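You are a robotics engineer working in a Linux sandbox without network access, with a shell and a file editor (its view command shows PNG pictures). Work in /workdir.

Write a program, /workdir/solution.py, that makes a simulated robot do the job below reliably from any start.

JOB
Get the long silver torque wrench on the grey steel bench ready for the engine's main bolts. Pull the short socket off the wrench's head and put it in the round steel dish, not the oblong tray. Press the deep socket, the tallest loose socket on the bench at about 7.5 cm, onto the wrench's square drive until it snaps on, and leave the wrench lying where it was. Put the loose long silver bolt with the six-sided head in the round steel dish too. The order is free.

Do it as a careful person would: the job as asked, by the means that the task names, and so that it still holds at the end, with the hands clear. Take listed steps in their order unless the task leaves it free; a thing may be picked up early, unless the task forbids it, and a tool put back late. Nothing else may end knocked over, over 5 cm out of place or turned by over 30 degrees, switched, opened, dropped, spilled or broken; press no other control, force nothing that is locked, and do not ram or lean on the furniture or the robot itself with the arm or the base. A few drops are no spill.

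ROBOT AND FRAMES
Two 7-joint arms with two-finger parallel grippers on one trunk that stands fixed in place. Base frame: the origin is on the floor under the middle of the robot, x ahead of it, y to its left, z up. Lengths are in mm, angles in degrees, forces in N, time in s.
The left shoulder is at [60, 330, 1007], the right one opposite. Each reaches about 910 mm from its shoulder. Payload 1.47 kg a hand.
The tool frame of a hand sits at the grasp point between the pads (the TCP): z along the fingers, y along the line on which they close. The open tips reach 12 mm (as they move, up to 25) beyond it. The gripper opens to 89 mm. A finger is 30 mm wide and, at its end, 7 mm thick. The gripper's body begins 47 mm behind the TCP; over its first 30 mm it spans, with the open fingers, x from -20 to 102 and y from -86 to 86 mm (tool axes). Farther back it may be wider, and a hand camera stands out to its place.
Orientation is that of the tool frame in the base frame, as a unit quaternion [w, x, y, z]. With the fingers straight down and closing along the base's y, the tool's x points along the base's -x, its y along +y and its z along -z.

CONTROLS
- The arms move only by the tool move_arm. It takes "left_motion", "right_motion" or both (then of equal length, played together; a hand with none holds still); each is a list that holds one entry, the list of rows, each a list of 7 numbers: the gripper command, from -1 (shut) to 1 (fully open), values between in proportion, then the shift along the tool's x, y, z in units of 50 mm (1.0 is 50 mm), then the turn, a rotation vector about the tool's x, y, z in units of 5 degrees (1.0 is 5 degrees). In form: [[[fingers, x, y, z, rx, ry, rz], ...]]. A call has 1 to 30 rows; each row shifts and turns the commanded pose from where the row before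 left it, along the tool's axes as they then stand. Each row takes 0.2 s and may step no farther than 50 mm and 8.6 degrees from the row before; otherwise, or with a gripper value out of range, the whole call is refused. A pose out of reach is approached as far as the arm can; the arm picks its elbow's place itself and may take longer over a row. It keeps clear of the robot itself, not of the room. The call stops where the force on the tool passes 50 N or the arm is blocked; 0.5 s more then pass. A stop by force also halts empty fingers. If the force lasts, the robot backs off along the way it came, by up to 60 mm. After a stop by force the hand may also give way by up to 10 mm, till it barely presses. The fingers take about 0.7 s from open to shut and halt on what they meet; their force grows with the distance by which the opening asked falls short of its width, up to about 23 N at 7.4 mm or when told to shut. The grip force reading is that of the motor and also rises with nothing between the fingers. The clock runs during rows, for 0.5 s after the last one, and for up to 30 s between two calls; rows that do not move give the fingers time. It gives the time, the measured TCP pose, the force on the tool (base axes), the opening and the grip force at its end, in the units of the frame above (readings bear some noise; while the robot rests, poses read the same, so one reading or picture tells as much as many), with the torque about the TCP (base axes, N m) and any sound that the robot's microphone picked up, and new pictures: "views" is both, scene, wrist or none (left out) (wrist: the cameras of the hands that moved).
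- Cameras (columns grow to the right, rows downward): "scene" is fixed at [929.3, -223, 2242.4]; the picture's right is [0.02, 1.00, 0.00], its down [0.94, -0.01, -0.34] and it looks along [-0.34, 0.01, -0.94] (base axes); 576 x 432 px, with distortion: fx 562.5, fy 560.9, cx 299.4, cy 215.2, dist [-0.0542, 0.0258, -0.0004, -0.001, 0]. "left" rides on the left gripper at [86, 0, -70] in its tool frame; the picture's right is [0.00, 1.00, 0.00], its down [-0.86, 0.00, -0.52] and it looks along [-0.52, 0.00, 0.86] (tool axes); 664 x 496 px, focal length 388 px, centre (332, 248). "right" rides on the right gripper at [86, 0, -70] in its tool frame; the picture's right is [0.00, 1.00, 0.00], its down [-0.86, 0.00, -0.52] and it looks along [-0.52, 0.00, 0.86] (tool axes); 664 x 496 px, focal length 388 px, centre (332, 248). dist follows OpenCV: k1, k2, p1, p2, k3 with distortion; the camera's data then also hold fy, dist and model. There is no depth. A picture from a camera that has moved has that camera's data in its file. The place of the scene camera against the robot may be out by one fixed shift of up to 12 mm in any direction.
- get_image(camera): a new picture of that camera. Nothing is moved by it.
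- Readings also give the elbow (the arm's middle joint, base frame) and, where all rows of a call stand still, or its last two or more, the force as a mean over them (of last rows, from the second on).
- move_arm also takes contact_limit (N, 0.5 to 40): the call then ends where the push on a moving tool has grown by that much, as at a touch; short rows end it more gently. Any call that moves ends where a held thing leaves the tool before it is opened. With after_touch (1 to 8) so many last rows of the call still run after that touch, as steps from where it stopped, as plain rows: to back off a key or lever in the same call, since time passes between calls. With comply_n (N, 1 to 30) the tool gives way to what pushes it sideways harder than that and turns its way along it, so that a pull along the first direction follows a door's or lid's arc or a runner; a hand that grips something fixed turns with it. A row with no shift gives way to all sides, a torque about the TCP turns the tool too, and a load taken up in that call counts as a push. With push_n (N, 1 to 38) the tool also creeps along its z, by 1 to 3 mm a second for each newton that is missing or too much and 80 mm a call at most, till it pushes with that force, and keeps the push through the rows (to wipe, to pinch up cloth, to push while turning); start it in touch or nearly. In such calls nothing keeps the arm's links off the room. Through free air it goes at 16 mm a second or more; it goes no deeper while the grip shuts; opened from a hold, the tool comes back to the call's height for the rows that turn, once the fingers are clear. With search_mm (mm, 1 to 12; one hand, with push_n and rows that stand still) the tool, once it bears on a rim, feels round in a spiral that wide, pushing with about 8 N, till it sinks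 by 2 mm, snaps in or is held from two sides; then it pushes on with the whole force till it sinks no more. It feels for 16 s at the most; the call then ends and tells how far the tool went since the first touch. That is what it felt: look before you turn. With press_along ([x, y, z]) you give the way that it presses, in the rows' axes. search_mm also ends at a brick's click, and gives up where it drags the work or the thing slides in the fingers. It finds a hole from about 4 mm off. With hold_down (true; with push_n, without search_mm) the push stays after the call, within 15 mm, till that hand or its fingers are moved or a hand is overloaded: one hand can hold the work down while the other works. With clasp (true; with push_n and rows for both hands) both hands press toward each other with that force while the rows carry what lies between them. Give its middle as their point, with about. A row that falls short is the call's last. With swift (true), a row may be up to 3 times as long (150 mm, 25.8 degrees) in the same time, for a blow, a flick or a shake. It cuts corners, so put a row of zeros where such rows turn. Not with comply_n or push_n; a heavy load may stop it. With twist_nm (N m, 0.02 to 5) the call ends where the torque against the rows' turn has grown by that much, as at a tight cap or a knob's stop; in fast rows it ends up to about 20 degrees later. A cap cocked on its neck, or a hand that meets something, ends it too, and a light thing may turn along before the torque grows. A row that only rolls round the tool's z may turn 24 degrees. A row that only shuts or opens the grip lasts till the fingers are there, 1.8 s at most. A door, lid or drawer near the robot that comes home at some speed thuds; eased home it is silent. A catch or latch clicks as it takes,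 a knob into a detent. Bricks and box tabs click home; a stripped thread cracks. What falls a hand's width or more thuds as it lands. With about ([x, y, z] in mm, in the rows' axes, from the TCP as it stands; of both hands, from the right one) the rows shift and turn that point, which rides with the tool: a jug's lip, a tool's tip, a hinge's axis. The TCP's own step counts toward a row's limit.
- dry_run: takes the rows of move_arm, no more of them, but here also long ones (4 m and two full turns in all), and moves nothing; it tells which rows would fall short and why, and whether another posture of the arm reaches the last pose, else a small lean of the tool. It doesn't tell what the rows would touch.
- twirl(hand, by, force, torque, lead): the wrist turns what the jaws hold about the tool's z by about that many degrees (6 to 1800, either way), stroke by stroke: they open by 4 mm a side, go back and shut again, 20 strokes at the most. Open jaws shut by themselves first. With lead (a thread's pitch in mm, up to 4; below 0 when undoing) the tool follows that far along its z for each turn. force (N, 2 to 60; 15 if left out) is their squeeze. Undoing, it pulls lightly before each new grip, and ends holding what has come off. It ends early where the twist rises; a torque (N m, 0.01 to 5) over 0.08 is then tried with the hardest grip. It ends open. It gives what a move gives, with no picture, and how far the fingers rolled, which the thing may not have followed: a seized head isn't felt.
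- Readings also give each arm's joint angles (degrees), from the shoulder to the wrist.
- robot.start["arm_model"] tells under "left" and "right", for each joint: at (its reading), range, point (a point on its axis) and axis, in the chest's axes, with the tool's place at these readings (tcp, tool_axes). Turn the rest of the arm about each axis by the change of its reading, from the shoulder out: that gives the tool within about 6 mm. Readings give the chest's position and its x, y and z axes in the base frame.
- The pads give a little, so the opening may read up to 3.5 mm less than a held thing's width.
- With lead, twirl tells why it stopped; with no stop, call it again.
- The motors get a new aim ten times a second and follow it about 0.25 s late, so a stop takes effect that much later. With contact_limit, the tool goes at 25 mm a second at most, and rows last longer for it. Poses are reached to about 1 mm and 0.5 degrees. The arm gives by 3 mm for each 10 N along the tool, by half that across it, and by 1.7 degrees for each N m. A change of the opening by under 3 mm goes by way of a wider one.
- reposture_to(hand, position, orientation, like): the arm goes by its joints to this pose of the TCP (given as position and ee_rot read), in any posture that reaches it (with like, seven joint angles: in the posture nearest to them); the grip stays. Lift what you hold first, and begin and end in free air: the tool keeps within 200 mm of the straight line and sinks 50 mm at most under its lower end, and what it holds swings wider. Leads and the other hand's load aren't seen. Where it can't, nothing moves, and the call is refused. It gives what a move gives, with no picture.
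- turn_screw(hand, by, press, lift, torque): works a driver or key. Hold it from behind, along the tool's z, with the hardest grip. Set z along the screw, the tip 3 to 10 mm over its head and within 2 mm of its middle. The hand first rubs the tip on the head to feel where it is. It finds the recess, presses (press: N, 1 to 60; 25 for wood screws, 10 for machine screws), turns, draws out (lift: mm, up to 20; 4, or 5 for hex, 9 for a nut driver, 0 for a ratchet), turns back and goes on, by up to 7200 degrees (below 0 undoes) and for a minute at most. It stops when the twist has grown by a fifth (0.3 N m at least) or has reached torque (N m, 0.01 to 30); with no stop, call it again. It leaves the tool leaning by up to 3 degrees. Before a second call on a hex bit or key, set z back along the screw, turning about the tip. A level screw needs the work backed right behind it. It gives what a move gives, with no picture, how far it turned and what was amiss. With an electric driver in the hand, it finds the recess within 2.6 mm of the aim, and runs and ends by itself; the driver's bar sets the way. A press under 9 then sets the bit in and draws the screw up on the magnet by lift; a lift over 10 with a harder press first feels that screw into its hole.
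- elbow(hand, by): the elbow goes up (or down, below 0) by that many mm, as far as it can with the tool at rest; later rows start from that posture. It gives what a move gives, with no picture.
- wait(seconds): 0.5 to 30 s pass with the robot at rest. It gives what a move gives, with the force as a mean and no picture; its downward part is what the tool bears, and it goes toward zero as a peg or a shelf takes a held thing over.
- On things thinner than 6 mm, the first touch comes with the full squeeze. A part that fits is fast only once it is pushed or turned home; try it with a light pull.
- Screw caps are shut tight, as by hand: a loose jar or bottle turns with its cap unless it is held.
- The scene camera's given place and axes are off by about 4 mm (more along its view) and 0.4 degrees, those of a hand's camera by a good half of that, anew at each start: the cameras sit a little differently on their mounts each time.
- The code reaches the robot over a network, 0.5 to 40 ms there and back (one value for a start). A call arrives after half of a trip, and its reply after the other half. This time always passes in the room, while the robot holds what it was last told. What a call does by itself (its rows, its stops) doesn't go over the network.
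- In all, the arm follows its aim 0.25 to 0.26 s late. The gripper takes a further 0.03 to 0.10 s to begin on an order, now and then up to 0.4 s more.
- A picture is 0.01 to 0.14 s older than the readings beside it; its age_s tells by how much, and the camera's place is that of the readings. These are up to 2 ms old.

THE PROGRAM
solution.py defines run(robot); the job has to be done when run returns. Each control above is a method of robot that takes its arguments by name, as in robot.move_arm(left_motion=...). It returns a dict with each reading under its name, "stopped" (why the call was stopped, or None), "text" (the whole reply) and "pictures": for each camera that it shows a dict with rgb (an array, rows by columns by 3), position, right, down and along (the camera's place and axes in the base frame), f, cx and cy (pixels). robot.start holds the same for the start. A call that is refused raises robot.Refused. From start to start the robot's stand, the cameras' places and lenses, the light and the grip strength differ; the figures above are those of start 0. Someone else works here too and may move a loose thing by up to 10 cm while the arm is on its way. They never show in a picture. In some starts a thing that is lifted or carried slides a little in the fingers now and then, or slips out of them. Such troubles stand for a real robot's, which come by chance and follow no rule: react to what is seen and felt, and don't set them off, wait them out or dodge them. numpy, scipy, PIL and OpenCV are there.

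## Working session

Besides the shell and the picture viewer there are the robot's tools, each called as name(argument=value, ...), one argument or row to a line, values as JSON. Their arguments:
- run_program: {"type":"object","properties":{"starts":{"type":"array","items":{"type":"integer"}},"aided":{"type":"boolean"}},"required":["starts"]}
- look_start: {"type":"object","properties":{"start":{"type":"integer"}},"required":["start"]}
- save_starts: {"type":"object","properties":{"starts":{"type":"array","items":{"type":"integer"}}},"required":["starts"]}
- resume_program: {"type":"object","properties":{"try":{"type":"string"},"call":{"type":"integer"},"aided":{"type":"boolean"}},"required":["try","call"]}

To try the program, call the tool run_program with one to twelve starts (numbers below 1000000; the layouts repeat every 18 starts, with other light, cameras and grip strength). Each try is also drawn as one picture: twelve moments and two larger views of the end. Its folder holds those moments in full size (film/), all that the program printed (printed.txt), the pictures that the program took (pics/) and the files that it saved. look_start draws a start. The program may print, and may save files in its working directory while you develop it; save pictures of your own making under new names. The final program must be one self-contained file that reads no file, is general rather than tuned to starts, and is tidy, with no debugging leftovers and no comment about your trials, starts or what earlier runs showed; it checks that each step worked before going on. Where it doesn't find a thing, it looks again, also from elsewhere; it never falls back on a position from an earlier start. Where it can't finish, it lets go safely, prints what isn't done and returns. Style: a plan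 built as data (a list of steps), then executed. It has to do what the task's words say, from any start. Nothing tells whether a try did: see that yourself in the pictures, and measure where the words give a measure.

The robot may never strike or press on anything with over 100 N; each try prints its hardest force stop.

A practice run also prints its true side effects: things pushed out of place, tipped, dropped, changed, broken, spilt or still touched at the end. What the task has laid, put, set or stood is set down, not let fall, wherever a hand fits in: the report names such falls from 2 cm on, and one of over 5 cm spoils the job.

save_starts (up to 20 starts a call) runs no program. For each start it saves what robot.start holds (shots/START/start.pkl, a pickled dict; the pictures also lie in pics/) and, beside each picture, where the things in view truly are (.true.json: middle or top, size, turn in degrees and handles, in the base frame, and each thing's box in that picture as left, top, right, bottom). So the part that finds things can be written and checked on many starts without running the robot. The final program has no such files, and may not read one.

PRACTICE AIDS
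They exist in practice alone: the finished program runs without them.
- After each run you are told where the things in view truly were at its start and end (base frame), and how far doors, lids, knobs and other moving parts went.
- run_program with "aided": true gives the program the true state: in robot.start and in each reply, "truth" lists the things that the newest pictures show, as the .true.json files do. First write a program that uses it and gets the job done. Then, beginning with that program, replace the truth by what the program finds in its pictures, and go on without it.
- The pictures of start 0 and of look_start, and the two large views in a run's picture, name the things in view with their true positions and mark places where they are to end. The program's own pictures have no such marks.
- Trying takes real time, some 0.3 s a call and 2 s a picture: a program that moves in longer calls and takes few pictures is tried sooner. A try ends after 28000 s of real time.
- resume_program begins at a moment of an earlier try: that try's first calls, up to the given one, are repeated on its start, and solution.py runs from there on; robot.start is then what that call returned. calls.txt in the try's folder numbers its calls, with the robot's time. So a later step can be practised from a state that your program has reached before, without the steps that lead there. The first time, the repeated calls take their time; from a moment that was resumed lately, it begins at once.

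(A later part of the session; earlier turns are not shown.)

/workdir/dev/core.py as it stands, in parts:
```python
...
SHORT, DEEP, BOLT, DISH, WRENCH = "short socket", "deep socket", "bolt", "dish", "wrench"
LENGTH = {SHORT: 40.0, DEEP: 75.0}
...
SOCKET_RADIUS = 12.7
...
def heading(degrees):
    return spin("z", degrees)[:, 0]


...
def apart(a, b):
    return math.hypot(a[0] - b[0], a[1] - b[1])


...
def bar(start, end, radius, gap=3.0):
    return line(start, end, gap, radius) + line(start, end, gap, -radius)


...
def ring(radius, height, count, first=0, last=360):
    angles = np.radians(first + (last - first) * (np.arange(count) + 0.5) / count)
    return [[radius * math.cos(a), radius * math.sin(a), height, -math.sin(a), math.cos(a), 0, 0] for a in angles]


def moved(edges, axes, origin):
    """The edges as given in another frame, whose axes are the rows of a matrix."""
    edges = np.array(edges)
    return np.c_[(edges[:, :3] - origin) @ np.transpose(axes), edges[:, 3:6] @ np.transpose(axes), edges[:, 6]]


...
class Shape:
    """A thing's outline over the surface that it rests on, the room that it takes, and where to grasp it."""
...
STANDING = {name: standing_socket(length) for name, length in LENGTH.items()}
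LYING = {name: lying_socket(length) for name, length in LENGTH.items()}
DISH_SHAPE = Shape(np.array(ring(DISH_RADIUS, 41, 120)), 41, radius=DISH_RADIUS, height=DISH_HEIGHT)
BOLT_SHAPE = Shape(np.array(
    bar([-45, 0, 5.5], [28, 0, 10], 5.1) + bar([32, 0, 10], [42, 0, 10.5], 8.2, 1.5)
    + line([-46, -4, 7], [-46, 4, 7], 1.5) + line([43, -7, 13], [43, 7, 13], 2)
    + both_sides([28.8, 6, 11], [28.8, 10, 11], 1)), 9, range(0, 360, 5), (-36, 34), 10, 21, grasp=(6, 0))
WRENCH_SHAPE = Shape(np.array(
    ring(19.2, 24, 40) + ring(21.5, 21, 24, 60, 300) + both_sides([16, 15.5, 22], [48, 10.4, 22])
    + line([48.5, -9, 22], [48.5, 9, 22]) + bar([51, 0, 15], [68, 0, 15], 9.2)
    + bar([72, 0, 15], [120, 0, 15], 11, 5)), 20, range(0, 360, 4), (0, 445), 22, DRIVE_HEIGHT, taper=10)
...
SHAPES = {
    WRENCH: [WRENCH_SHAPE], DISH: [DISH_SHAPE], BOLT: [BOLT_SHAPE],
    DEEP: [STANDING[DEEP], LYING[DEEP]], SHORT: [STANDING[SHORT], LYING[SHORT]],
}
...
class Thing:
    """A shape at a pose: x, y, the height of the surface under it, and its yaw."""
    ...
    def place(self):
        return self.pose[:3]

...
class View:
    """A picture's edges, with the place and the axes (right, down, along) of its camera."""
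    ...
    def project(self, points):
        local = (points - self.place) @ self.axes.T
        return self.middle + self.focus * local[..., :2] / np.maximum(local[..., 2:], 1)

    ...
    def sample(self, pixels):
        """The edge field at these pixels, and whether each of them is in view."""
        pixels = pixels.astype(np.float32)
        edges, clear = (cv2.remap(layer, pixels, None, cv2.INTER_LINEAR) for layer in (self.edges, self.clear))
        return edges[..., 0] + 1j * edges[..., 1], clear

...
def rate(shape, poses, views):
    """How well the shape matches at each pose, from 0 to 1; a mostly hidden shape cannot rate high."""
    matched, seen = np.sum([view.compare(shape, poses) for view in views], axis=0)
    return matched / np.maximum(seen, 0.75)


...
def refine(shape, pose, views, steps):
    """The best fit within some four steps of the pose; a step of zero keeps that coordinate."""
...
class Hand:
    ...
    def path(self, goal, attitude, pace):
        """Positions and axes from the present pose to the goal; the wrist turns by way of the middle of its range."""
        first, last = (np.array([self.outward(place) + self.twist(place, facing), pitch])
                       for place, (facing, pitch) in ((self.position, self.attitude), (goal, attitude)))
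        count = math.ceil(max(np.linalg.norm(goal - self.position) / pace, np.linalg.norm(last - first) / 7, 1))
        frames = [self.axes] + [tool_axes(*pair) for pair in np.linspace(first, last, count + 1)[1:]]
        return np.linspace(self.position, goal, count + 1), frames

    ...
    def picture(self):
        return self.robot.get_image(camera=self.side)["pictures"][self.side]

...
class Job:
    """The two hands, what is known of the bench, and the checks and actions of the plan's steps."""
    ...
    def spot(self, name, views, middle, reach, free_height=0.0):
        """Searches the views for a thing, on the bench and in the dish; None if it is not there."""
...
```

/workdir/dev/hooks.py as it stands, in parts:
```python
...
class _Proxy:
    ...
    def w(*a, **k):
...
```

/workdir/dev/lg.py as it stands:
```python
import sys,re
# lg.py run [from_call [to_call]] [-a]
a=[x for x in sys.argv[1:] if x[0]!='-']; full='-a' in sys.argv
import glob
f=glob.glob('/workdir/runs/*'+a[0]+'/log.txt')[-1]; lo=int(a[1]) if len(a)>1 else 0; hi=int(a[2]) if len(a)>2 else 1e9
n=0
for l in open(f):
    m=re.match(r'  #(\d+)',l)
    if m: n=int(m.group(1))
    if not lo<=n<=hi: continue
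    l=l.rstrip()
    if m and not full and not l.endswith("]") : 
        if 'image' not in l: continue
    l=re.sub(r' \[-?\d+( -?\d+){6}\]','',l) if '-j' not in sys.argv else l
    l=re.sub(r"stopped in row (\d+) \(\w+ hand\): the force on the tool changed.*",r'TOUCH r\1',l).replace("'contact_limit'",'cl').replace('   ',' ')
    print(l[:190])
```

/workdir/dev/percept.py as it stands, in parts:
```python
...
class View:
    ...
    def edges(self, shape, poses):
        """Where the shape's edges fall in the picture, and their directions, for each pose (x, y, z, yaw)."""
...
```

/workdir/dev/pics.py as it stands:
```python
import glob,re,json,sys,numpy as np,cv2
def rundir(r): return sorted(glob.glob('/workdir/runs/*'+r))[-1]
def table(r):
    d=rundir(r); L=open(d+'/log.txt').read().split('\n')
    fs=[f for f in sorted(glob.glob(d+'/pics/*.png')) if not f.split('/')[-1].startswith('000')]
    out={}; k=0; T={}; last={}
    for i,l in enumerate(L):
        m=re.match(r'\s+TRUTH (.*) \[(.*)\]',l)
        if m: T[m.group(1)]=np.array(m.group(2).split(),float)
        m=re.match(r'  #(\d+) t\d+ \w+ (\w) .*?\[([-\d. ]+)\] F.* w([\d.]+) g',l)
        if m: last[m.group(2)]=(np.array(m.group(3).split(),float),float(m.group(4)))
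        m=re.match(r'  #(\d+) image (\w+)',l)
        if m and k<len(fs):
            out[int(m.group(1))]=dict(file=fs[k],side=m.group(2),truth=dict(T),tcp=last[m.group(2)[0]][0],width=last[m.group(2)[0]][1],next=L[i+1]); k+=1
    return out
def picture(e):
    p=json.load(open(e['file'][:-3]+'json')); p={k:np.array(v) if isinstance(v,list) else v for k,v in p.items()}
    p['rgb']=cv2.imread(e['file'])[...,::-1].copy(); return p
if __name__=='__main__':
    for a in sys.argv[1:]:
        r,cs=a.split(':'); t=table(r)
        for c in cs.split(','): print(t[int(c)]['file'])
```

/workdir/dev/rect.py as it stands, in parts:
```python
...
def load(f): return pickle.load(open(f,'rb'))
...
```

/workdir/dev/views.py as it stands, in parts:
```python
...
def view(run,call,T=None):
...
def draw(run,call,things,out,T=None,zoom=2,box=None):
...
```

```bash
cd /workdir && for r in 019_start29 019_start37 019_start32; do echo == $r; n=$(grep -n -m1 "^! locate" runs/$r/log.txt | cut -d: -f1); head -$n runs/$r/log.txt | tac | sed '/^> locate/q' | tac | grep -E "image|best" | paste - - | cut -c1-170; head -$n runs/$r/log.txt | grep "TRUTH socket" | tail -1; done
```

```text
== 019_start29
  #90 image right	     best short socket1 [556.8 -150.8 800.2 16.1] 0.53 | next short socket1 [607.5 -302.2 814.2 9.8] 0.32
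  #92 image right	     best short socket1 [556.3 -150.0 800.2 12.2] 0.47 | next short socket0 [472.9 -100.4 800.2 0.0] 0.30
  #94 image right	     best short socket1 [556.1 -148.6 800.2 14.6] 0.54 | next short socket0 [546.2 -157.0 800.2 0.0] 0.38
  #96 image right	     best short socket1 [556.5 -149.5 800.2 12.2] 0.46 | next short socket0 [472.4 -97.2 800.2 0.0] 0.32
  #98 image right	     best short socket1 [555.3 -145.8 800.2 13.9] 0.48 | next short socket1 [394.8 9.8 800.2 130.9] 0.36
  #100 image right	     best short socket1 [548.0 -159.9 800.2 280.6] 0.54 | next short socket1 [550.0 -365.7 814.2 260.4] 0.36
  #102 image right	     best short socket1 [556.3 -149.7 800.2 12.6] 0.49 | next short socket0 [467.3 -109.0 800.2 0.0] 0.30
  #104 image right	     best short socket1 [566.9 -153.8 800.2 281.6] 0.48 | next short socket1 [823.1 -63.9 800.2 89.4] 0.41
  #107 image right	  #109 image right
  #111 image right	  #114 image left
  #116 image left	  #118 image left
     best short socket1 [690.2 -675.2 800.2 360.6] 0.49 | next short socket1 [529.5 623.6 800.2 -2.4] 0.39	
      TRUTH socket [556 -146 812 102 90]
== 019_start37
  #216 image right	     best short socket1 [593.9 -188.7 800.1 276.9] 0.62 | next short socket1 [576.1 -294.6 814.1 167.0] 0.40
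  #218 image right	     best short socket1 [593.7 -189.1 800.1 273.1] 0.56 | next short socket1 [488.5 -135.2 800.1 184.1] 0.41
  #220 image right	     best short socket1 [593.4 -189.4 800.1 273.6] 0.63 | next short socket0 [593.0 -214.6 800.1 0.0] 0.45
  #222 image right	     best short socket1 [594.0 -188.9 800.1 274.2] 0.55 | next short socket1 [491.8 -130.3 800.1 94.5] 0.40
  #224 image right	     best short socket1 [592.6 -189.9 800.1 274.9] 0.51 | next short socket1 [383.3 -57.8 800.1 99.8] 0.37
  #226 image right	     best short socket1 [593.8 -189.0 800.1 274.2] 0.55 | next short socket1 [493.6 -127.7 800.1 90.2] 0.38
  #228 image right	     best short socket1 [592.6 -181.0 800.1 457.4] 0.51 | next short socket0 [589.9 -231.3 800.1 0.0] 0.43
  #230 image right	     best short socket1 [593.9 -189.0 800.1 272.9] 0.53 | next short socket1 [570.5 -282.3 814.1 93.9] 0.30
  #232 image right	     best short socket1 [594.2 -180.5 800.1 90.6] 0.56 | next short socket1 [824.9 -68.3 800.1 89.4] 0.42
  #234 image right	     best short socket1 [594.1 -189.2 800.1 273.9] 0.54 | next short socket1 [492.3 -122.3 800.1 90.6] 0.41
  #237 image right	  #239 image right
  #241 image right	  #244 image left
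  #246 image left	  #248 image left
     best short socket1 [691.5 -677.2 800.1 2.4] 0.54 | next short socket1 [531.2 622.5 800.1 -1.3] 0.38	
      TRUTH socket [594 -188 812 -175 90]
== 019_start32
  #80 image right	     best short socket0 [605.3 -12.4 799.9 0.0] 0.51 | next short socket1 [493.5 7.6 799.9 91.9] 0.29
  #82 image right	     best short socket0 [604.4 -12.0 799.9 0.0] 0.62 | next short socket0 [570.7 249.1 799.9 0.0] 0.45
  #84 image right	     best short socket0 [605.9 -12.2 799.9 0.0] 0.51 | next short socket0 [662.9 -126.1 799.9 0.0] 0.30
  #86 image right	     best short socket0 [380.0 139.2 799.9 0.0] 0.35 | next short socket1 [410.0 143.3 799.9 314.1] 0.35
  #88 image right	     best short socket0 [606.0 -12.2 799.9 0.0] 0.61 | next short socket0 [599.0 -33.6 799.9 0.0] 0.54
  #90 image right	     best short socket0 [605.8 -12.1 799.9 0.0] 0.50 | next short socket0 [663.3 -126.1 799.9 0.0] 0.31
  #92 image right	     best short socket0 [606.4 -13.1 799.9 0.0] 0.76 | next short socket0 [816.8 88.8 799.9 0.0] 0.51
  #94 image right	     best short socket0 [605.6 -12.5 799.9 0.0] 0.55 | next short socket0 [662.7 -126.2 799.9 0.0] 0.31
  #97 image right	  #99 image right
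  #101 image right	  #104 image left
  #106 image left	  #108 image left
     best short socket0 [605.9 -13.2 799.9 0.0] 0.68 | next short socket1 [680.9 -725.2 799.9 177.9] 0.44	
      TRUTH socket [605 -12 820 -84 0]
```

```bash
cd /workdir && cat > dev/zoom.py <<'E'
import sys; sys.path.insert(0,'/workdir/dev')
import pics,cv2,numpy as np,views
from core import *
# zoom.py truthname size run:call,call ...
name=sys.argv[1]; S=int(sys.argv[2]); ims=[]
for a in sys.argv[3:]:
    run,cs=a.split(':'); T=pics.table(run)
    for c in map(int,cs.split(',')):
        v=views.view(run,c,T); q=v.project(T[c]['truth'][name][:3]); im=pics.picture(T[c])['rgb'][...,::-1].copy()
        ims.append(cv2.resize(cv2.getRectSubPix(im,(S,S),(float(q[0]),float(q[1]))),(320,320),interpolation=cv2.INTER_CUBIC))
while len(ims)%4: ims.append(ims[0]*0)
cv2.imwrite('/tmp/o.png',np.vstack([np.hstack(ims[i:i+4]) for i in range(0,len(ims),4)]))
E
python3 dev/zoom.py socket 100 019_start29:90,92,94,100 019_start37:216,218,220,228 019_start32:80,82,84,92
```

```text
(no output)
```

View /tmp/o.png

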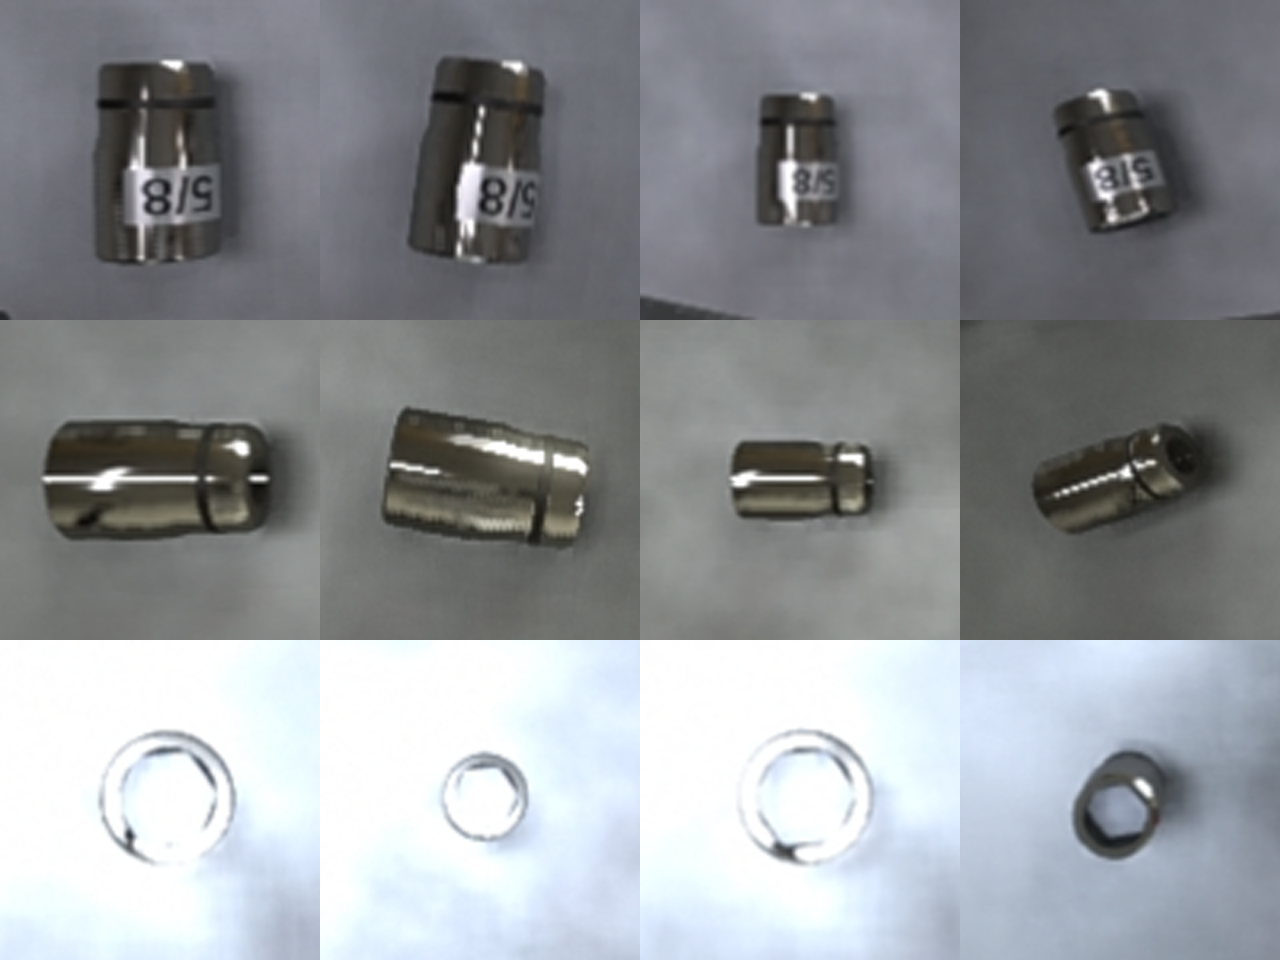

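```bash
cd /workdir && cat > /tmp/t.py <<'E'
import sys,glob; sys.path.insert(0,'/workdir/dev')
import pics,cv2,numpy as np,views
from core import *
ims=[]
for run,cs,yaw in (('019_start29',(90,92,94,100),12),('019_start37',(216,218,220,228),275)):
    T=pics.table(run)
    for c in cs:
        v=views.view(run,c,T); t=T[c]['truth']['socket']
        f=refine(LYING[SHORT],np.r_[t[:2],800.1,yaw],[v],[0.4,0.4,0,0.5])
        sh=LYING[SHORT]; n=len(sh.edges); nb=n-60
        parts=[(0,nb//2),(nb//2,nb)]+[(nb+12*i,nb+12*i+12) for i in range(5)]
        print(run,c,np.round(f.pose-np.r_[t[:2],800.1,yaw],1),'%.2f'%f.match,[round(float(rate(Shape(sh.edges[a:b]),f.pose[None],[v])[0]),2) for a,b in parts],nb)
        ims.append(cv2.resize(views.draw(run,c,[f],None,T,4,320),(320,320)))
cv2.imwrite('/tmp/o.png',np.vstack([np.hstack(ims[:4]),np.hstack(ims[4:])]))
E
python3 /tmp/t.py
```

```text
019_start29 90 [-0.4  0.   0.   0.4] 0.57 [0.86, 0.53, 0.57, 0.47, 0.58, 0.48, 0.38] 26
019_start29 92 [-0.4 -0.5  0.   1.4] 0.53 [0.62, 0.31, 0.71, 0.6, 0.55, 0.52, 0.49] 26
019_start29 94 [-0.6 -0.3  0.  -1.2] 0.56 [0.89, 0.42, 0.58, 0.5, 0.52, 0.46, 0.48] 26
019_start29 100 [-0.9  1.2  0.  -0.5] 0.50 [0.91, 0.48, 0.57, 0.46, 0.31, 0.34, 0.24] 26
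019_start37 216 [ 0.1 -0.9  0.   1. ] 0.63 [0.87, 0.95, 0.79, 0.74, 0.09, 0.48, 0.35] 26
019_start37 218 [-0.  -1.1  0.  -0.8] 0.56 [0.85, 0.88, 0.84, 0.69, 0.13, 0.24, 0.04] 26
019_start37 220 [ 0.2 -1.5  0.  -0.3] 0.63 [0.97, 0.94, 0.64, 0.58, 0.37, 0.51, 0.17] 26
019_start37 228 [ 0.5 -1.5  0.   1.1] 0.60 [0.83, 0.87, 0.84, 0.78, 0.32, 0.26, 0.27] 26
```

View /tmp/o.png

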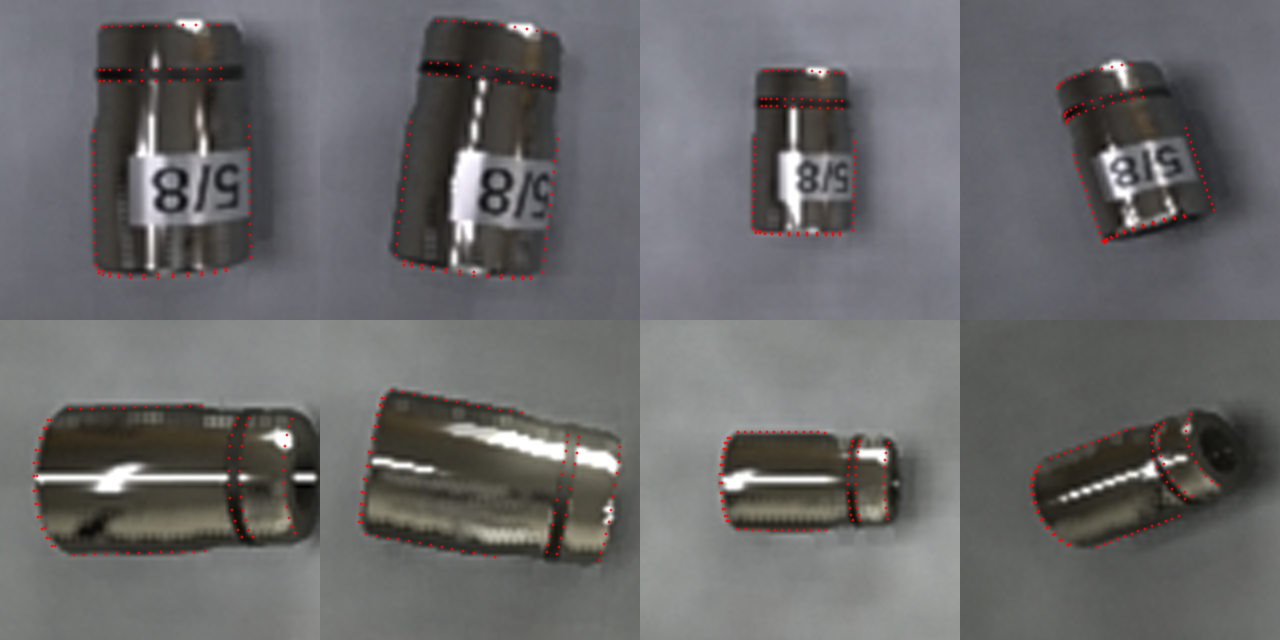

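```bash
cd /workdir && cat > dev/dset.py <<'E'
import sys,glob,re,pickle; sys.path.insert(0,'/workdir/dev')
import pics,views,numpy as np
from core import *
N={'socket':SHORT,'deep socket':DEEP,'spare main bolt':BOLT}
out=[]
for d in sorted(glob.glob('/workdir/runs/0*/log.txt')):
    run=d.split('/')[-2]
    if run[:3]<'012': continue
    T=pics.table(run); seen={}
    if not any(e['truth'] for e in T.values()): continue
    for c,e in T.items():
        if e['width']<85 or e['tcp'][2]<950 or len(e['truth'])<5: continue
        v=None
        for tn,name in N.items():
            t=e['truth'][tn]; lying=t[4]>60
            if t[2]>(845 if name==DEEP else 838) or (name!=BOLT and 8<t[4]<80): continue
            v=v or views.view(run,c,T)
            h=v.place[2]-800
            if abs(t[0]-v.place[0])>0.35*h or abs(t[1]-v.place[1])>0.5*h: continue
            key=(name,tuple(np.round(t[:2]/8)),h>330)
            seen[key]=seen.get(key,0)+1
            if seen[key]>(4 if lying and name!=BOLT else 1): continue
            out.append(dict(run=run,call=c,name=name,tn=tn,lying=lying,h=h,e=e,place=v.place,axes=v.axes,clear=np.packbits(v.clear>0)))
pickle.dump(out,open('/workdir/dev/dset.pkl','wb'))
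import collections; print(collections.Counter((o['name'],bool(o['lying']),bool(o['h']>330)) for o in out))
E
python3 dev/dset.py
cat > dev/dev_eval.py <<'E'
import sys,pickle; sys.path.insert(0,'/workdir/dev')
import pics,numpy as np,core
from core import *
D=pickle.load(open('/workdir/dev/dset.pkl','rb'))
class R: Refused=Exception; start={}
def job(o):
    j=Job(R()); j.bench=800.2; t=o['e']['truth']; w=t['torque wrench']
    j.things[DISH]=Thing(DISH_SHAPE,np.r_[t['steel parts dish'][:2],800.2,0])
    j.things[WRENCH]=Thing(WRENCH_SHAPE,np.r_[(w[:3]-153*heading(w[3]))[:2],800.2,w[3]])
    for tn,n in (('deep socket',DEEP),('socket',SHORT)):
        if t[tn][4]<8: j.things[n]=Thing(core.STANDING[n],np.r_[t[tn][:2],t[tn][2]-LENGTH[n]/2,0])
        else: j.things[n]=Thing(core.LYING[n],np.r_[t[tn][:2],800.2,t[tn][3]+90])
    b=t['spare main bolt']; j.things[BOLT]=Thing(BOLT_SHAPE,np.r_[b[:2],800.2,b[3]-90])
    return j
def mkview(o):
    v=View(pics.picture(o['e']),o['place'],o['axes']); v.clear=np.unpackbits(o['clear']).reshape(v.clear.shape).astype(np.float32); v.edges*=v.clear[...,None]; return v
def one(o):
    j=job(o); v=mkview(o); got=[]; bm=core.best_match
    core.best_match=lambda ts: got.extend(ts) or None
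    j.spot(o['name'],[v],v.place,(0.55*o['h'],0.7*o['h'])); core.best_match=bm
    t=o['e']['truth'][o['tn']]
    near=bm([g for g in got if apart(g.place,t)<(50 if o['name']!=SHORT else 30)]); far=bm([g for g in got if apart(g.place,t)>=(50 if o['name']!=SHORT else 30)])
    right=near is not None and (near.shape.height<26)==bool(o['lying'])
    return (near.match if near else 0, apart(near.place,t)+(0 if right else 50) if near else 99, far.match if far else 0, *(far.pose[:2] if far else (0,0)))
def ev(label,sel,show=0):
    import multiprocessing as mp
    S=[o for o in D if sel(o)]
    with mp.Pool(2) as p: r=np.array(p.map(one,S))
    for key in sorted({(o['name'],bool(o['lying']),bool(o['h']>330)) for o in S}):
        m=np.array([(o['name'],bool(o['lying']),bool(o['h']>330))==key for o in S]); a=r[m]
        print(label,key[0][:5],'lying' if key[1] else 'stand','wide ' if key[2] else 'close','n%d'%len(a),'true',np.round(np.percentile(a[:,0],[0,5,20,50]),2),'false',np.round(np.percentile(a[:,2],[50,90,100]),2),'gap',np.round(np.percentile(a[:,0]-a[:,2],[0,10,50]),2),'err>3:',int((a[:,1]>(3 if key[0]!=BOLT else 6)).sum()))
    for i in np.argsort(r[:,0]-r[:,2])[:show]: print('   ',S[i]['run'],S[i]['call'],S[i]['name'],np.round(r[i],2))
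    return S,r
if __name__=='__main__': ev('base',lambda o:True,10)
E
export OMP_NUM_THREADS=1 OPENBLAS_NUM_THREADS=1; time python3 dev/dev_eval.py
```

```text
Counter({('bolt', True, False): 108, ('short socket', False, False): 78, ('deep socket', False, False): 60, ('short socket', True, False): 53, ('bolt', True, True): 47, ('deep socket', False, True): 44, ('deep socket', True, False): 24, ('short socket', True, True): 15, ('short socket', False, True): 2, ('deep socket', True, True): 1})
base bolt lying close n108 true [0.72 0.76 0.8  0.83] false [0.4  0.53 0.65] gap [0.14 0.29 0.44] err>3: 0
base bolt lying wide  n47 true [0.   0.6  0.64 0.72] false [0.61 0.63 0.69] gap [-0.69  0.01  0.12] err>3: 6
base deep  stand close n60 true [0.32 0.5  0.54 0.6 ] false [0.31 0.38 0.42] gap [-0.06  0.23  0.29] err>3: 2
base deep  stand wide  n44 true [0.51 0.63 0.7  0.74] false [0.41 0.46 0.49] gap [0.02 0.22 0.34] err>3: 1
base deep  lying close n24 true [0.25 0.3  0.57 0.71] false [0.38 0.47 0.49] gap [-0.23 -0.02  0.3 ] err>3: 7
base deep  lying wide  n1 true [0.68 0.68 0.68 0.68] false [0.43 0.43 0.43] gap [0.25 0.25 0.25] err>3: 0
base short stand close n78 true [0.5  0.64 0.69 0.73] false [0.35 0.43 0.48] gap [0.17 0.28 0.38] err>3: 3
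base short stand wide  n2 true [0.55 0.55 0.56 0.58] false [0.46 0.47 0.47] gap [0.08 0.09 0.12] err>3: 0
base short lying close n53 true [0.46 0.49 0.56 0.65] false [0.36 0.41 0.49] gap [0.09 0.15 0.29] err>3: 8
base short lying wide  n15 true [0.   0.18 0.29 0.51] false [0.42 0.46 0.49] gap [-0.49 -0.16  0.13] err>3: 6
    019_start29 332 bolt [ 0.0000e+00  9.9000e+01  6.9000e-01  7.8256e+02 -7.4589e+02]
    017_start23 108 short socket [ 0.0000e+00  9.9000e+01  4.9000e-01  6.8989e+02 -7.2271e+02]
    019_start37 467 bolt [ 4.0000e-01  1.7900e+00  6.9000e-01  7.8129e+02 -7.5063e+02]
    012_start10 131 deep socket [ 2.5000e-01  7.5710e+01  4.9000e-01  5.8050e+02 -3.7062e+02]
    019_start29 109 short socket [ 2.6000e-01  6.9800e+01  4.4000e-01  8.2239e+02 -6.6350e+01]
    019_start29 111 short socket [3.0000e-01 6.4310e+01 4.3000e-01 8.1070e+02 1.2718e+02]
    017_start23 99 short socket [ 2.5000e-01  7.1650e+01  3.8000e-01  5.2825e+02 -4.2762e+02]
    019_start37 103 deep socket [ 3.0000e-01  8.2300e+00  3.8000e-01  6.3062e+02 -3.1225e+02]
    018_start22 81 deep socket [ 3.5000e-01  1.0810e+01  4.3000e-01  6.1963e+02 -8.3020e+01]
    019_start37 118 deep socket [ 3.2000e-01  2.3910e+01  3.7000e-01  6.3250e+02 -2.9875e+02]
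real	3m8.261s
user	6m4.253s
sys	0m6.080s
```

```bash
cd /workdir && python3 dev/zoom.py "deep socket" 170 012_start10:131 019_start37:103,118 018_start22:81 && cp /tmp/o.png /tmp/o1.png && python3 dev/zoom.py socket 90 017_start23:108,99 019_start29:109,111 && python3 -c "
import cv2,numpy as np
cv2.imwrite('/tmp/o.png',np.vstack([cv2.imread('/tmp/o1.png'),cv2.imread('/tmp/o.png')]))"; python3 dev/lg.py 019_start37 56 150 | grep -v "fit \|image\|wrench\|on drive\|bench\|inspect" | cut -c1-150
```

```text
  #56 t125 move r n3  [569.3 -180.4 912.8] F[0.2 0.4 -0.1] w47.5 g0
> confirm deep socket
  #58 t128 move r n15 {cl: 4.0} [570.0 -181.5 856.0] F[0.3 -0.1 0.4] w47.5 g0
  #59 t130 move r n1  [569.7 -181.0 856.3] F[-0.3 0.9 0.9] w24.6 g28
  TRUTH deep socket [570 -181 838 -90 0]
> offer_up
> carry
  #60 t132 move r n10  [619.6 -137.6 899.1] F[-0.1 0.2 -1.4] w25.4 g28
  TRUTH deep socket [620 -135 853 -87 4]
  #61 t133 move r n3  [619.2 -137.6 901.2] F[0.1 -0.1 -1.5] w25.4 g28
  TRUTH deep socket [620 -135 855 -87 4]
  #63 t135 move r n15 {cl: 2.5} [637.5 -121.4 901.7] F[1.1 0.0 -1.4] w25.4 g28 ["TOUCH r8
  TRUTH deep socket [638 -119 855 -87 4]
! offer_up: the deep socket hangs too low in the fingers
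! press_on: the deep socket hangs too low in the fingers
> clear_hands
  #64 t137 move r n4  [637.7 -121.7 905.3] F[0.1 0.1 -1.4] w25.4 g28
  TRUTH deep socket [639 -120 859 -87 4]
  #65 t138 move r n4  [638.0 -121.8 908.7] F[0.1 0.1 -1.1] w25.4 g28
  TRUTH deep socket [639 -119 862 -87 4]
  #66 t139 move r n4  [638.0 -121.1 911.3] F[-0.4 0.0 -1.0] w25.4 g28
  TRUTH deep socket [639 -119 865 -87 4]
 = holds_fast False
 = free_spot deep socket [580.  -50.  800.1]
> carry
  #67 t143 move r n13  [577.9 -50.6 898.9] F[0.3 -0.1 -1.2] w25.4 g28
  TRUTH deep socket [579 -48 852 -79 3]
> set_down
  #68 t145 move r n15 {cl: 3} [578.5 -51.2 884.3] F[-0.4 0.4 -0.1] w25.4 g28 ["TOUCH r6
  TRUTH deep socket [579 -49 838 -79 3]
  #69 t146 move r n1  [579.6 -52.0 884.8] F[-0.6 0.0 -0.3] w41.6 g0
  TRUTH deep socket [578 -47 837 -79 0]
  #70 t147 move r n6  [578.1 -50.6 945.5] F[0.9 -0.9 0.7] w41.6 g0
  #71 t148 move r n3  [578.5 -51.6 970.3] F[0.1 -0.5 -0.1] w41.6 g0
  #72 t151 repo r n0  [459.5 -420.6 1096.9] F[0.0 0.9 -0.2] w41.6 g0
  #73 t154 move r n12  [627.9 -111.4 965.4] F[0.5 0.3 -0.2] w88.8 g0
  #75 t156 move r n4  [631.6 -164.3 965.5] F[-0.1 -0.3 -0.1] w88.8 g0
> press_on
> locate deep socket
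  #77 t158 move r n6  [547.7 -67.9 963.2] F[-0.5 0.1 0.2] w88.8 g0
   best deep socket0 [577.9 -47.5 800.1 0.0] 0.66 | next deep socket1 [476.9 -47.0 800.1 271.1] 0.32
 = spot deep socket deep socket0 [577.9 -47.5 800.1 0.0] 0.66
> pick_up deep socket right [30 0] w25 a47 room 40
  #79 t161 move r n7  [577.3 -47.8 915.1] F[-0.2 0.1 0.1] w47.2 g0
  #80 t162 move r n3  [578.4 -47.4 912.5] F[0.2 -0.1 -0.1] w47.2 g0
> confirm deep socket
  #82 t166 move r n15 {cl: 4.0} [576.6 -47.3 856.1] F[-0.3 0.0 0.2] w46.8 g0
  #83 t167 move r n1  [576.6 -47.4 856.6] F[0.3 0.2 0.1] w24.9 g28
  TRUTH deep socket [578 -47 838 -79 0]
> offer_up
> carry
  #84 t169 move r n9  [614.4 -69.9 900.2] F[0.3 0.1 -1.4] w24.9 g28
  TRUTH deep socket [616 -69 881 -89 0]
  TRUTH deep socket [615 -69 881 -89 0]
  #86 t173 move r n15 {cl: 2.5} [665.7 -97.3 900.1] F[-1.2 -0.4 -2.4] w24.9 g28
  TRUTH deep socket [667 -97 881 -89 0]
  #87 t173 move r n1 {cl: 2.5} [665.0 -99.4 901.3] F[-0.3 -0.3 -1.5] w24.9 g28
  TRUTH deep socket [666 -99 882 -89 0]
  #88 t174 move r n3  [666.3 -99.6 901.6] F[-0.2 -0.2 -1.1] w24.9 g28
  TRUTH deep socket [667 -99 883 -89 0]
  #89 t176 move r n8 {cl: 4.0} [666.2 -99.4 893.3] F[-0.4 -0.9 1.0] w24.9 g28 ["TOUCH r5
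  TRUTH deep socket [667 -99 874 -89 0]
  #90 t193 move r n6 {'push_n': 25.0, 'search_mm': 5} [670.4 -96.2 892.7] F[-0.7 -0.1 6.7] w24.2 g28 ['the right tool went since the first touch: [4.2
  TRUTH deep socket [672 -96 874 -87 1]
  #91 t194 move r n4  [671.6 -99.6 892.7] F[-0.9 2.6 3.7] w24.2 g28
  TRUTH deep socket [673 -99 874 -87 1]
  #92 t196 move r n4  [671.9 -101.2 894.5] F[0.1 0.6 -1.6] w24.2 g28
  TRUTH deep socket [673 -101 876 -87 1]
  #93 t197 move r n4  [671.5 -102.2 897.0] F[0.1 0.0 -1.2] w24.2 g28
  TRUTH deep socket [673 -102 878 -87 1]
 = holds_fast False
! press_on: the deep socket did not snap on
> clear_hands
  #94 t198 move r n4  [671.8 -102.1 899.7] F[-0.1 -0.3 -1.1] w24.2 g28
  TRUTH deep socket [673 -102 881 -87 1]
  #95 t200 move r n4  [671.4 -102.3 903.3] F[-0.1 -0.1 -0.9] w24.2 g28
  TRUTH deep socket [673 -102 885 -87 1]
  #96 t201 move r n4  [671.7 -102.4 905.6] F[-0.1 0.2 -1.1] w24.2 g28
  TRUTH deep socket [673 -102 887 -87 1]
 = holds_fast False
 = free_spot deep socket [580.  -50.  800.1]
> carry
  #97 t205 move r n14  [579.9 -48.6 901.2] F[-0.2 -0.0 0.2] w0.4 g23 ['stopped in row 14 (right hand): the held thing left the tool; the commanded pos
  TRUTH deep socket [579 -35 813 -143 90]
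! carry: the thing in the right hand slipped out
  #98 t206 move r n4  [580.0 -47.9 969.9] F[-0.4 -0.0 0.4] w0.4 g23
  #99 t208 repo r n0  [459.2 -420.1 1096.3] F[0.7 0.0 0.2] w0.4 g22
  #100 t211 move r n12  [630.6 -110.0 966.5] F[0.5 0.2 -0.1] w88.5 g0
  #102 t214 move r n4  [633.2 -165.8 964.3] F[-0.0 -0.2 -0.1] w88.5 g0
> press_on
> locate deep socket
  #104 t216 move r n6  [546.0 -67.1 965.6] F[-0.4 0.2 0.1] w88.5 g0
   best deep socket1 [578.9 -35.7 800.1 307.1] 0.76 | next deep socket0 [499.9 -25.5 800.1 0.0] 0.27
 = spot deep socket deep socket1 [578.9 -35.7 800.1 307.1] 0.76
> stand_up
 = free_spot deep socket [580.  -50.  800.1]
> pick_up deep socket right [487 -8] w25 a45 room 17
  #106 t221 move r n18  [573.0 -24.7 887.5] F[0.1 -0.1 -0.1] w46.0 g0
  #107 t222 move r n3  [572.0 -26.4 886.9] F[0.1 -0.2 -0.2] w46.0 g0
> confirm deep socket
  #109 t226 move r n15 {cl: 4.0} [570.1 -25.5 827.7] F[-0.3 0.1 0.5] w46.0 g0
  #110 t227 move r n1  [570.7 -26.0 827.8] F[0.2 0.7 -0.3] w25.4 g28
  TRUTH deep socket [579 -36 812 -141 90]
> carry
  #111 t231 move r n20  [580.0 -50.1 865.3] F[0.0 0.1 -1.6] w25.4 g28
  TRUTH deep socket [571 -55 848 145 82]
> carry
  #112 t235 move r n15  [579.5 -49.4 902.7] F[-0.1 0.2 -0.7] w25.4 g28
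  TRUTH deep socket [593 -42 890 -168 0]
> set_down
  #113 t238 move r n17 {cl: 3} [580.0 -50.9 854.4] F[0.0 0.1 0.1] w25.4 g28 ["TOUCH r15
  TRUTH deep socket [594 -43 838 -167 0]
  #114 t239 move r n1  [580.0 -50.8 854.4] F[0.4 -0.1 0.2] w41.1 g0
  TRUTH deep socket [593 -44 837 -167 0]
  #115 t241 move r n6  [579.9 -50.4 913.2] F[-0.1 0.1 0.2] w41.1 g0
  #116 t242 move r n3  [579.6 -50.6 951.4] F[-0.1 0.4 0.1] w41.1 g0
  #117 t245 move r n10  [634.0 -111.3 965.7] F[0.3 0.2 -0.7] w88.7 g0
  #119 t247 move r n4  [632.3 -164.3 964.5] F[-0.1 -0.2 0.4] w88.7 g0
> press_on
> locate deep socket
  #121 t249 move r n6  [545.8 -65.6 967.3] F[-0.7 0.5 0.1] w88.7 g0
   best deep socket0 [593.5 -44.3 800.1 0.0] 0.76 | next deep socket1 [478.8 -30.2 800.1 90.9] 0.32
 = spot deep socket deep socket0 [593.5 -44.3 800.1 0.0] 0.76
> pick_up deep socket right [30 0] w25 a47 room 35
  #123 t252 move r n7  [593.2 -44.0 912.7] F[0.1 -0.1 0.0] w47.6 g0
> confirm deep socket
  #125 t255 move r n15 {cl: 4.0} [593.1 -44.6 856.3] F[-0.4 1.3 -0.4] w47.6 g0
  #126 t257 move r n1  [592.9 -44.4 856.3] F[-0.3 0.0 0.1] w25.2 g28
  TRUTH deep socket [593 -44 838 -167 1]
> offer_up
> carry
  #127 t259 move r n8  [620.3 -62.5 902.2] F[-0.6 0.4 2.2] w0.0 g22
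  TRUTH deep socket [619 -68 839 -162 10]
! carry: the deep socket slipped out
! offer_up: the deep socket slipped out
! press_on: the deep socket slipped out
> clear_hands
  #128 t259 move r n4  [620.6 -62.5 902.8] F[0.8 0.1 0.4] w0.0 g22 ['stopped in row 1 (right hand): the held thing left the tool; the commanded pose i
  TRUTH deep socket [615 -61 838 -162 2]
  #129 t261 move r n4  [620.2 -61.4 968.3] F[-0.1 -0.1 0.3] w0.0 g22
  TRUTH deep socket [616 -62 837 -162 0]
  #130 t263 repo r n0  [459.9 -420.4 1096.9] F[0.0 -0.3 0.2] w0.0 g21
  #131 t266 move r n12  [635.5 -110.5 965.8] F[0.3 0.2 -0.2] w88.9 g0
  #133 t268 move r n4  [631.6 -165.6 966.3] F[0.1 -0.4 0.1] w88.9 g0
> press_on
> locate deep socket
  #135 t270 move r n5  [587.5 -79.9 966.6] F[0.1 0.2 0.2] w88.9 g0
   best deep socket0 [616.0 -63.1 800.1 0.0] 0.66 | next deep socket1 [493.8 -62.8 800.1 271.5] 0.40
 = spot deep socket deep socket0 [616.0 -63.1 800.1 0.0] 0.66
> pick_up deep socket right [15 0] w25 a47 room 9
  #137 t273 move r n7  [614.8 -60.9 911.2] F[-0.0 0.0 -0.1] w46.9 g0
  #138 t274 move r n3  [615.5 -64.2 912.7] F[-0.4 -0.1 0.1] w46.9 g0
> confirm deep socket
  #140 t278 move r n15 {cl: 4.0} [613.9 -62.6 855.7] F[0.1 1.5 0.2] w46.9 g0
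  #141 t279 move r n1  [614.4 -62.2 856.1] F[0.1 0.0 0.3] w25.0 g28
  TRUTH deep socket [616 -62 838 -162 0]
> offer_up
> carry
  #142 t281 move r n7  [618.8 -65.6 901.3] F[0.0 -0.3 -1.1] w25.0 g27
  TRUTH deep socket [620 -65 882 -156 0]
  #144 t284 move r n15 {cl: 2.5} [666.8 -98.4 900.8] F[-0.1 -0.4 -0.8] w25.0 g28
  TRUTH deep socket [668 -98 882 -156 0]
  #145 t285 move r n1 {cl: 2.5} [667.5 -98.5 900.9] F[-0.2 -0.6 -1.3] w25.0 g28
  #146 t286 move r n3  [667.4 -98.5 900.9] F[0.1 -0.1 -1.5] w25.0 g28
  #147 t288 move r n8 {cl: 4.0} [667.0 -98.9 893.1] F[-0.4 0.3 -0.4] w25.0 g28 ["TOUCH r5
  TRUTH deep socket [668 -98 874 -156 0]
  #148 t292 move r n6 {'push_n': 25.0, 'search_mm': 5} [668.6 -98.0 880.5] F[-2.3 -0.6 7.1] w25.0 g28 ['the right tool went since the first touch: [1.
  TRUTH deep socket [669 -98 862 -156 0]
  #149 t294 move r n4  [668.5 -98.0 880.5] F[0.9 1.3 -5.5] w25.0 g27
  #150 t295 move r n2  [669.1 -98.0 880.6] F[-0.8 -0.2 -3.9] w25.0 g28
  TRUTH deep socket [670 -98 862 -156 0]
 = holds_fast True
```

View /tmp/o.png

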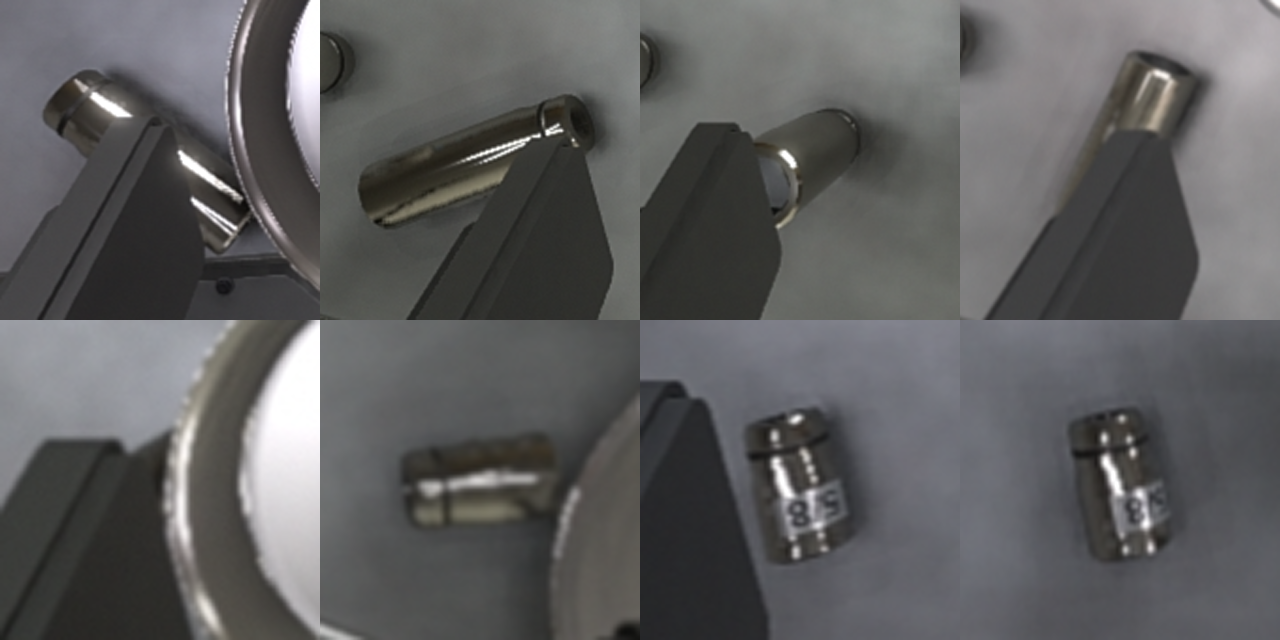

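```bash
cd /workdir && python3 - <<'E'
import sys,pickle; sys.path.insert(0,'dev')
from dev_eval import *
import dev_eval
keep=[]
for o in D:
    v=mkview(o); t=o['e']['truth'][o['tn']]
    pts=t[:3]+np.array([[0,0,0],[15,0,0],[-15,0,0],[0,15,0],[0,-15,0],[0,0,12]])*(2.2 if o['name']!=SHORT else 1.2)
    if v.sample(v.project(pts[None]))[1].min()>0.9: keep.append(o)
print(len(D),len(keep)); pickle.dump(keep,open('dev/dset.pkl','wb'))
E
cat > /tmp/var.py <<'E'
import sys; sys.path.insert(0,'/workdir/dev')
from dev_eval import *
import cv2
sel=lambda o:o['lying'] and o['name']!=BOLT
def lying(length,gap,neck,arcs,n):
    half, middle = length / 2, SOCKET_RADIUS
    edges = [bar([-half, 0, middle], [half - 16, 0, middle], 12.3, gap(length))]
    if neck: edges.append(bar([half-12,0,middle],[half-1,0,middle],11.3,gap(length)))
    for x, radius in arcs(half):
        edges.append(moved(ring(radius, 0, n, 25, 155), [[0, 0, 1], [1, 0, 0], [0, 1, 0]], [0, -middle, -x]))
    return Shape(np.vstack(edges), 16, range(0, 360, 5), (middle - half, half - middle), middle, 2 * middle, (0, 180))
def setly(*a):
    for n,l in LENGTH.items(): core.LYING[n]=core.SHAPES[n][1]=lying(l,*a)
def colour(eps,gain):
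    def f(rgb):
        g=cv2.GaussianBlur(np.log(rgb.astype(np.float32)+25),(0,0),0.7); m=g.mean(2,keepdims=True)
        g=np.dstack([m,gain*cv2.GaussianBlur(g[...,0]-g[...,2],(0,0),0.7)])
        s=cv2.Sobel(g,cv2.CV_32F,1,0,scale=1/8)+1j*cv2.Sobel(g,cv2.CV_32F,0,1,scale=1/8)
        field=(s**2).sum(2)/((np.abs(s)**2).sum(2)+eps**2)
        return cv2.GaussianBlur(np.dstack([field.real,field.imag]).astype(np.float32),(0,0),0.6)
    return f
A5=lambda h:((-h,12),(-h+.5,12),(h,11),(h-7,11.4),(h-8.8,11.4))
if __name__=='__main__':
    ev('base ',sel)
    setly(lambda l:l/32,True,A5,10); ev('sides',sel)
    e0=core.edge_field
    core.edge_field=colour(0.02,1.5); ev('col  ',sel)
    core.edge_field=colour(0.013,0); ev('eps  ',sel)
E
export OMP_NUM_THREADS=1 OPENBLAS_NUM_THREADS=1; time python3 /tmp/var.py
```

```text
432 409
base  deep  lying close n18 true [0.6  0.64 0.69 0.73] false [0.37 0.47 0.48] gap [0.25 0.26 0.35] err>3: 1
base  deep  lying wide  n1 true [0.68 0.68 0.68 0.68] false [0.43 0.43 0.43] gap [0.25 0.25 0.25] err>3: 0
base  short lying close n53 true [0.46 0.49 0.56 0.65] false [0.36 0.41 0.49] gap [0.09 0.15 0.29] err>3: 8
base  short lying wide  n13 true [0.25 0.28 0.48 0.54] false [0.41 0.44 0.47] gap [-0.13 -0.09  0.15] err>3: 4
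sides deep  lying close n18 true [0.62 0.64 0.74 0.77] false [0.42 0.5  0.52] gap [0.21 0.24 0.32] err>3: 1
sides deep  lying wide  n1 true [0.75 0.75 0.75 0.75] false [0.49 0.49 0.49] gap [0.27 0.27 0.27] err>3: 0
sides short lying close n53 true [0.44 0.57 0.63 0.73] false [0.45 0.5  0.57] gap [0.03 0.11 0.29] err>3: 4
sides short lying wide  n13 true [0.   0.13 0.27 0.6 ] false [0.48 0.5  0.61] gap [-0.51 -0.27  0.11] err>3: 5
col   deep  lying close n18 true [0.63 0.7  0.78 0.8 ] false [0.42 0.51 0.52] gap [0.23 0.28 0.36] err>3: 1
col   deep  lying wide  n1 true [0.76 0.76 0.76 0.76] false [0.49 0.49 0.49] gap [0.28 0.28 0.28] err>3: 0
col   short lying close n53 true [0.57 0.62 0.67 0.76] false [0.45 0.5  0.57] gap [0.04 0.19 0.3 ] err>3: 1
col   short lying wide  n13 true [0.32 0.45 0.56 0.65] false [0.48 0.52 0.57] gap [-0.12  0.05  0.14] err>3: 2
eps   deep  lying close n18 true [0.65 0.67 0.76 0.78] false [0.46 0.54 0.58] gap [0.16 0.22 0.32] err>3: 1
eps   deep  lying wide  n1 true [0.76 0.76 0.76 0.76] false [0.47 0.47 0.47] gap [0.29 0.29 0.29] err>3: 0
eps   short lying close n53 true [0.42 0.53 0.63 0.75] false [0.47 0.55 0.6 ] gap [-0.04  0.09  0.27] err>3: 7
eps   short lying wide  n13 true [0.   0.15 0.31 0.62] false [0.51 0.53 0.63] gap [-0.53 -0.27  0.09] err>3: 5
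real	3m4.601s
user	5m43.468s
sys	0m5.955s
```

```bash
cd /workdir && cat > /tmp/var2.py <<'E'
import sys; sys.path.insert(0,'/tmp')
from var import *
core.edge_field=colour(0.02,1.5); ev('col base',sel)
core.edge_field=colour(0.02,3); ev('col3 base',sel)
setly(lambda l:l/22,True,A5,12); S,r=ev('col3 neck',sel)
for i in np.argsort(-r[:,2])[:14]: print(S[i]['run'],S[i]['call'],S[i]['name'],[round(float(x),2) for x in r[i]])
E
export OMP_NUM_THREADS=1 OPENBLAS_NUM_THREADS=1; time python3 /tmp/var2.py
```

```text
col base deep  lying close n18 true [0.69 0.69 0.74 0.77] false [0.38 0.47 0.48] gap [0.29 0.29 0.41] err>3: 0
col base deep  lying wide  n1 true [0.69 0.69 0.69 0.69] false [0.44 0.44 0.44] gap [0.25 0.25 0.25] err>3: 0
col base short lying close n53 true [0.5  0.55 0.59 0.71] false [0.36 0.42 0.53] gap [0.15 0.19 0.33] err>3: 4
col base short lying wide  n13 true [0.32 0.42 0.51 0.57] false [0.41 0.45 0.52] gap [-0.12  0.09  0.14] err>3: 3
col3 base deep  lying close n18 true [0.73 0.73 0.77 0.79] false [0.38 0.46 0.5 ] gap [0.29 0.32 0.42] err>3: 0
col3 base deep  lying wide  n1 true [0.7 0.7 0.7 0.7] false [0.45 0.45 0.45] gap [0.25 0.25 0.25] err>3: 0
col3 base short lying close n53 true [0.57 0.6  0.62 0.74] false [0.37 0.42 0.54] gap [0.15 0.21 0.34] err>3: 3
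col3 base short lying wide  n13 true [0.43 0.48 0.52 0.58] false [0.42 0.47 0.55] gap [-0.02  0.11  0.17] err>3: 2
col3 neck deep  lying close n18 true [0.74 0.74 0.77 0.8 ] false [0.38 0.44 0.47] gap [0.31 0.33 0.41] err>3: 0
col3 neck deep  lying wide  n1 true [0.71 0.71 0.71 0.71] false [0.45 0.45 0.45] gap [0.27 0.27 0.27] err>3: 0
col3 neck short lying close n53 true [0.59 0.6  0.65 0.75] false [0.35 0.4  0.46] gap [0.19 0.26 0.37] err>3: 1
col3 neck short lying wide  n13 true [0.45 0.5  0.55 0.6 ] false [0.42 0.5  0.55] gap [-0.    0.09  0.16] err>3: 0
019_start29 77 short socket [0.68, 1.57, 0.55, 569.18, 302.87]
019_start37 239 short socket [0.62, 0.81, 0.51, 822.93, -76.91]
017_start23 110 short socket [0.56, 2.32, 0.47, 820.41, -122.21]
013_start2 41 deep socket [0.78, 1.04, 0.47, 493.28, 65.39]
019_start37 232 short socket [0.6, 0.85, 0.46, 824.5, -77.35]
015_start1 112 short socket [0.65, 0.73, 0.46, 822.08, -70.46]
019_start29 111 short socket [0.45, 1.06, 0.45, 810.7, 127.06]
017_start23 95 short socket [0.58, 1.98, 0.45, 440.38, -208.82]
013_start2 38 deep socket [0.71, 0.81, 0.45, 785.3, 85.99]
014_start3 33 deep socket [0.81, 0.9, 0.44, 494.35, 26.77]
013_start2 33 deep socket [0.76, 1.09, 0.44, 493.91, 68.09]
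019_start35 105 short socket [0.76, 0.91, 0.44, 493.96, -136.91]
018_start18 67 deep socket [0.77, 0.52, 0.43, 493.36, -61.75]
015_start4 124 short socket [0.62, 1.93, 0.42, 493.44, -132.54]
real	1m35.798s
user	2m57.182s
sys	0m4.307s
```

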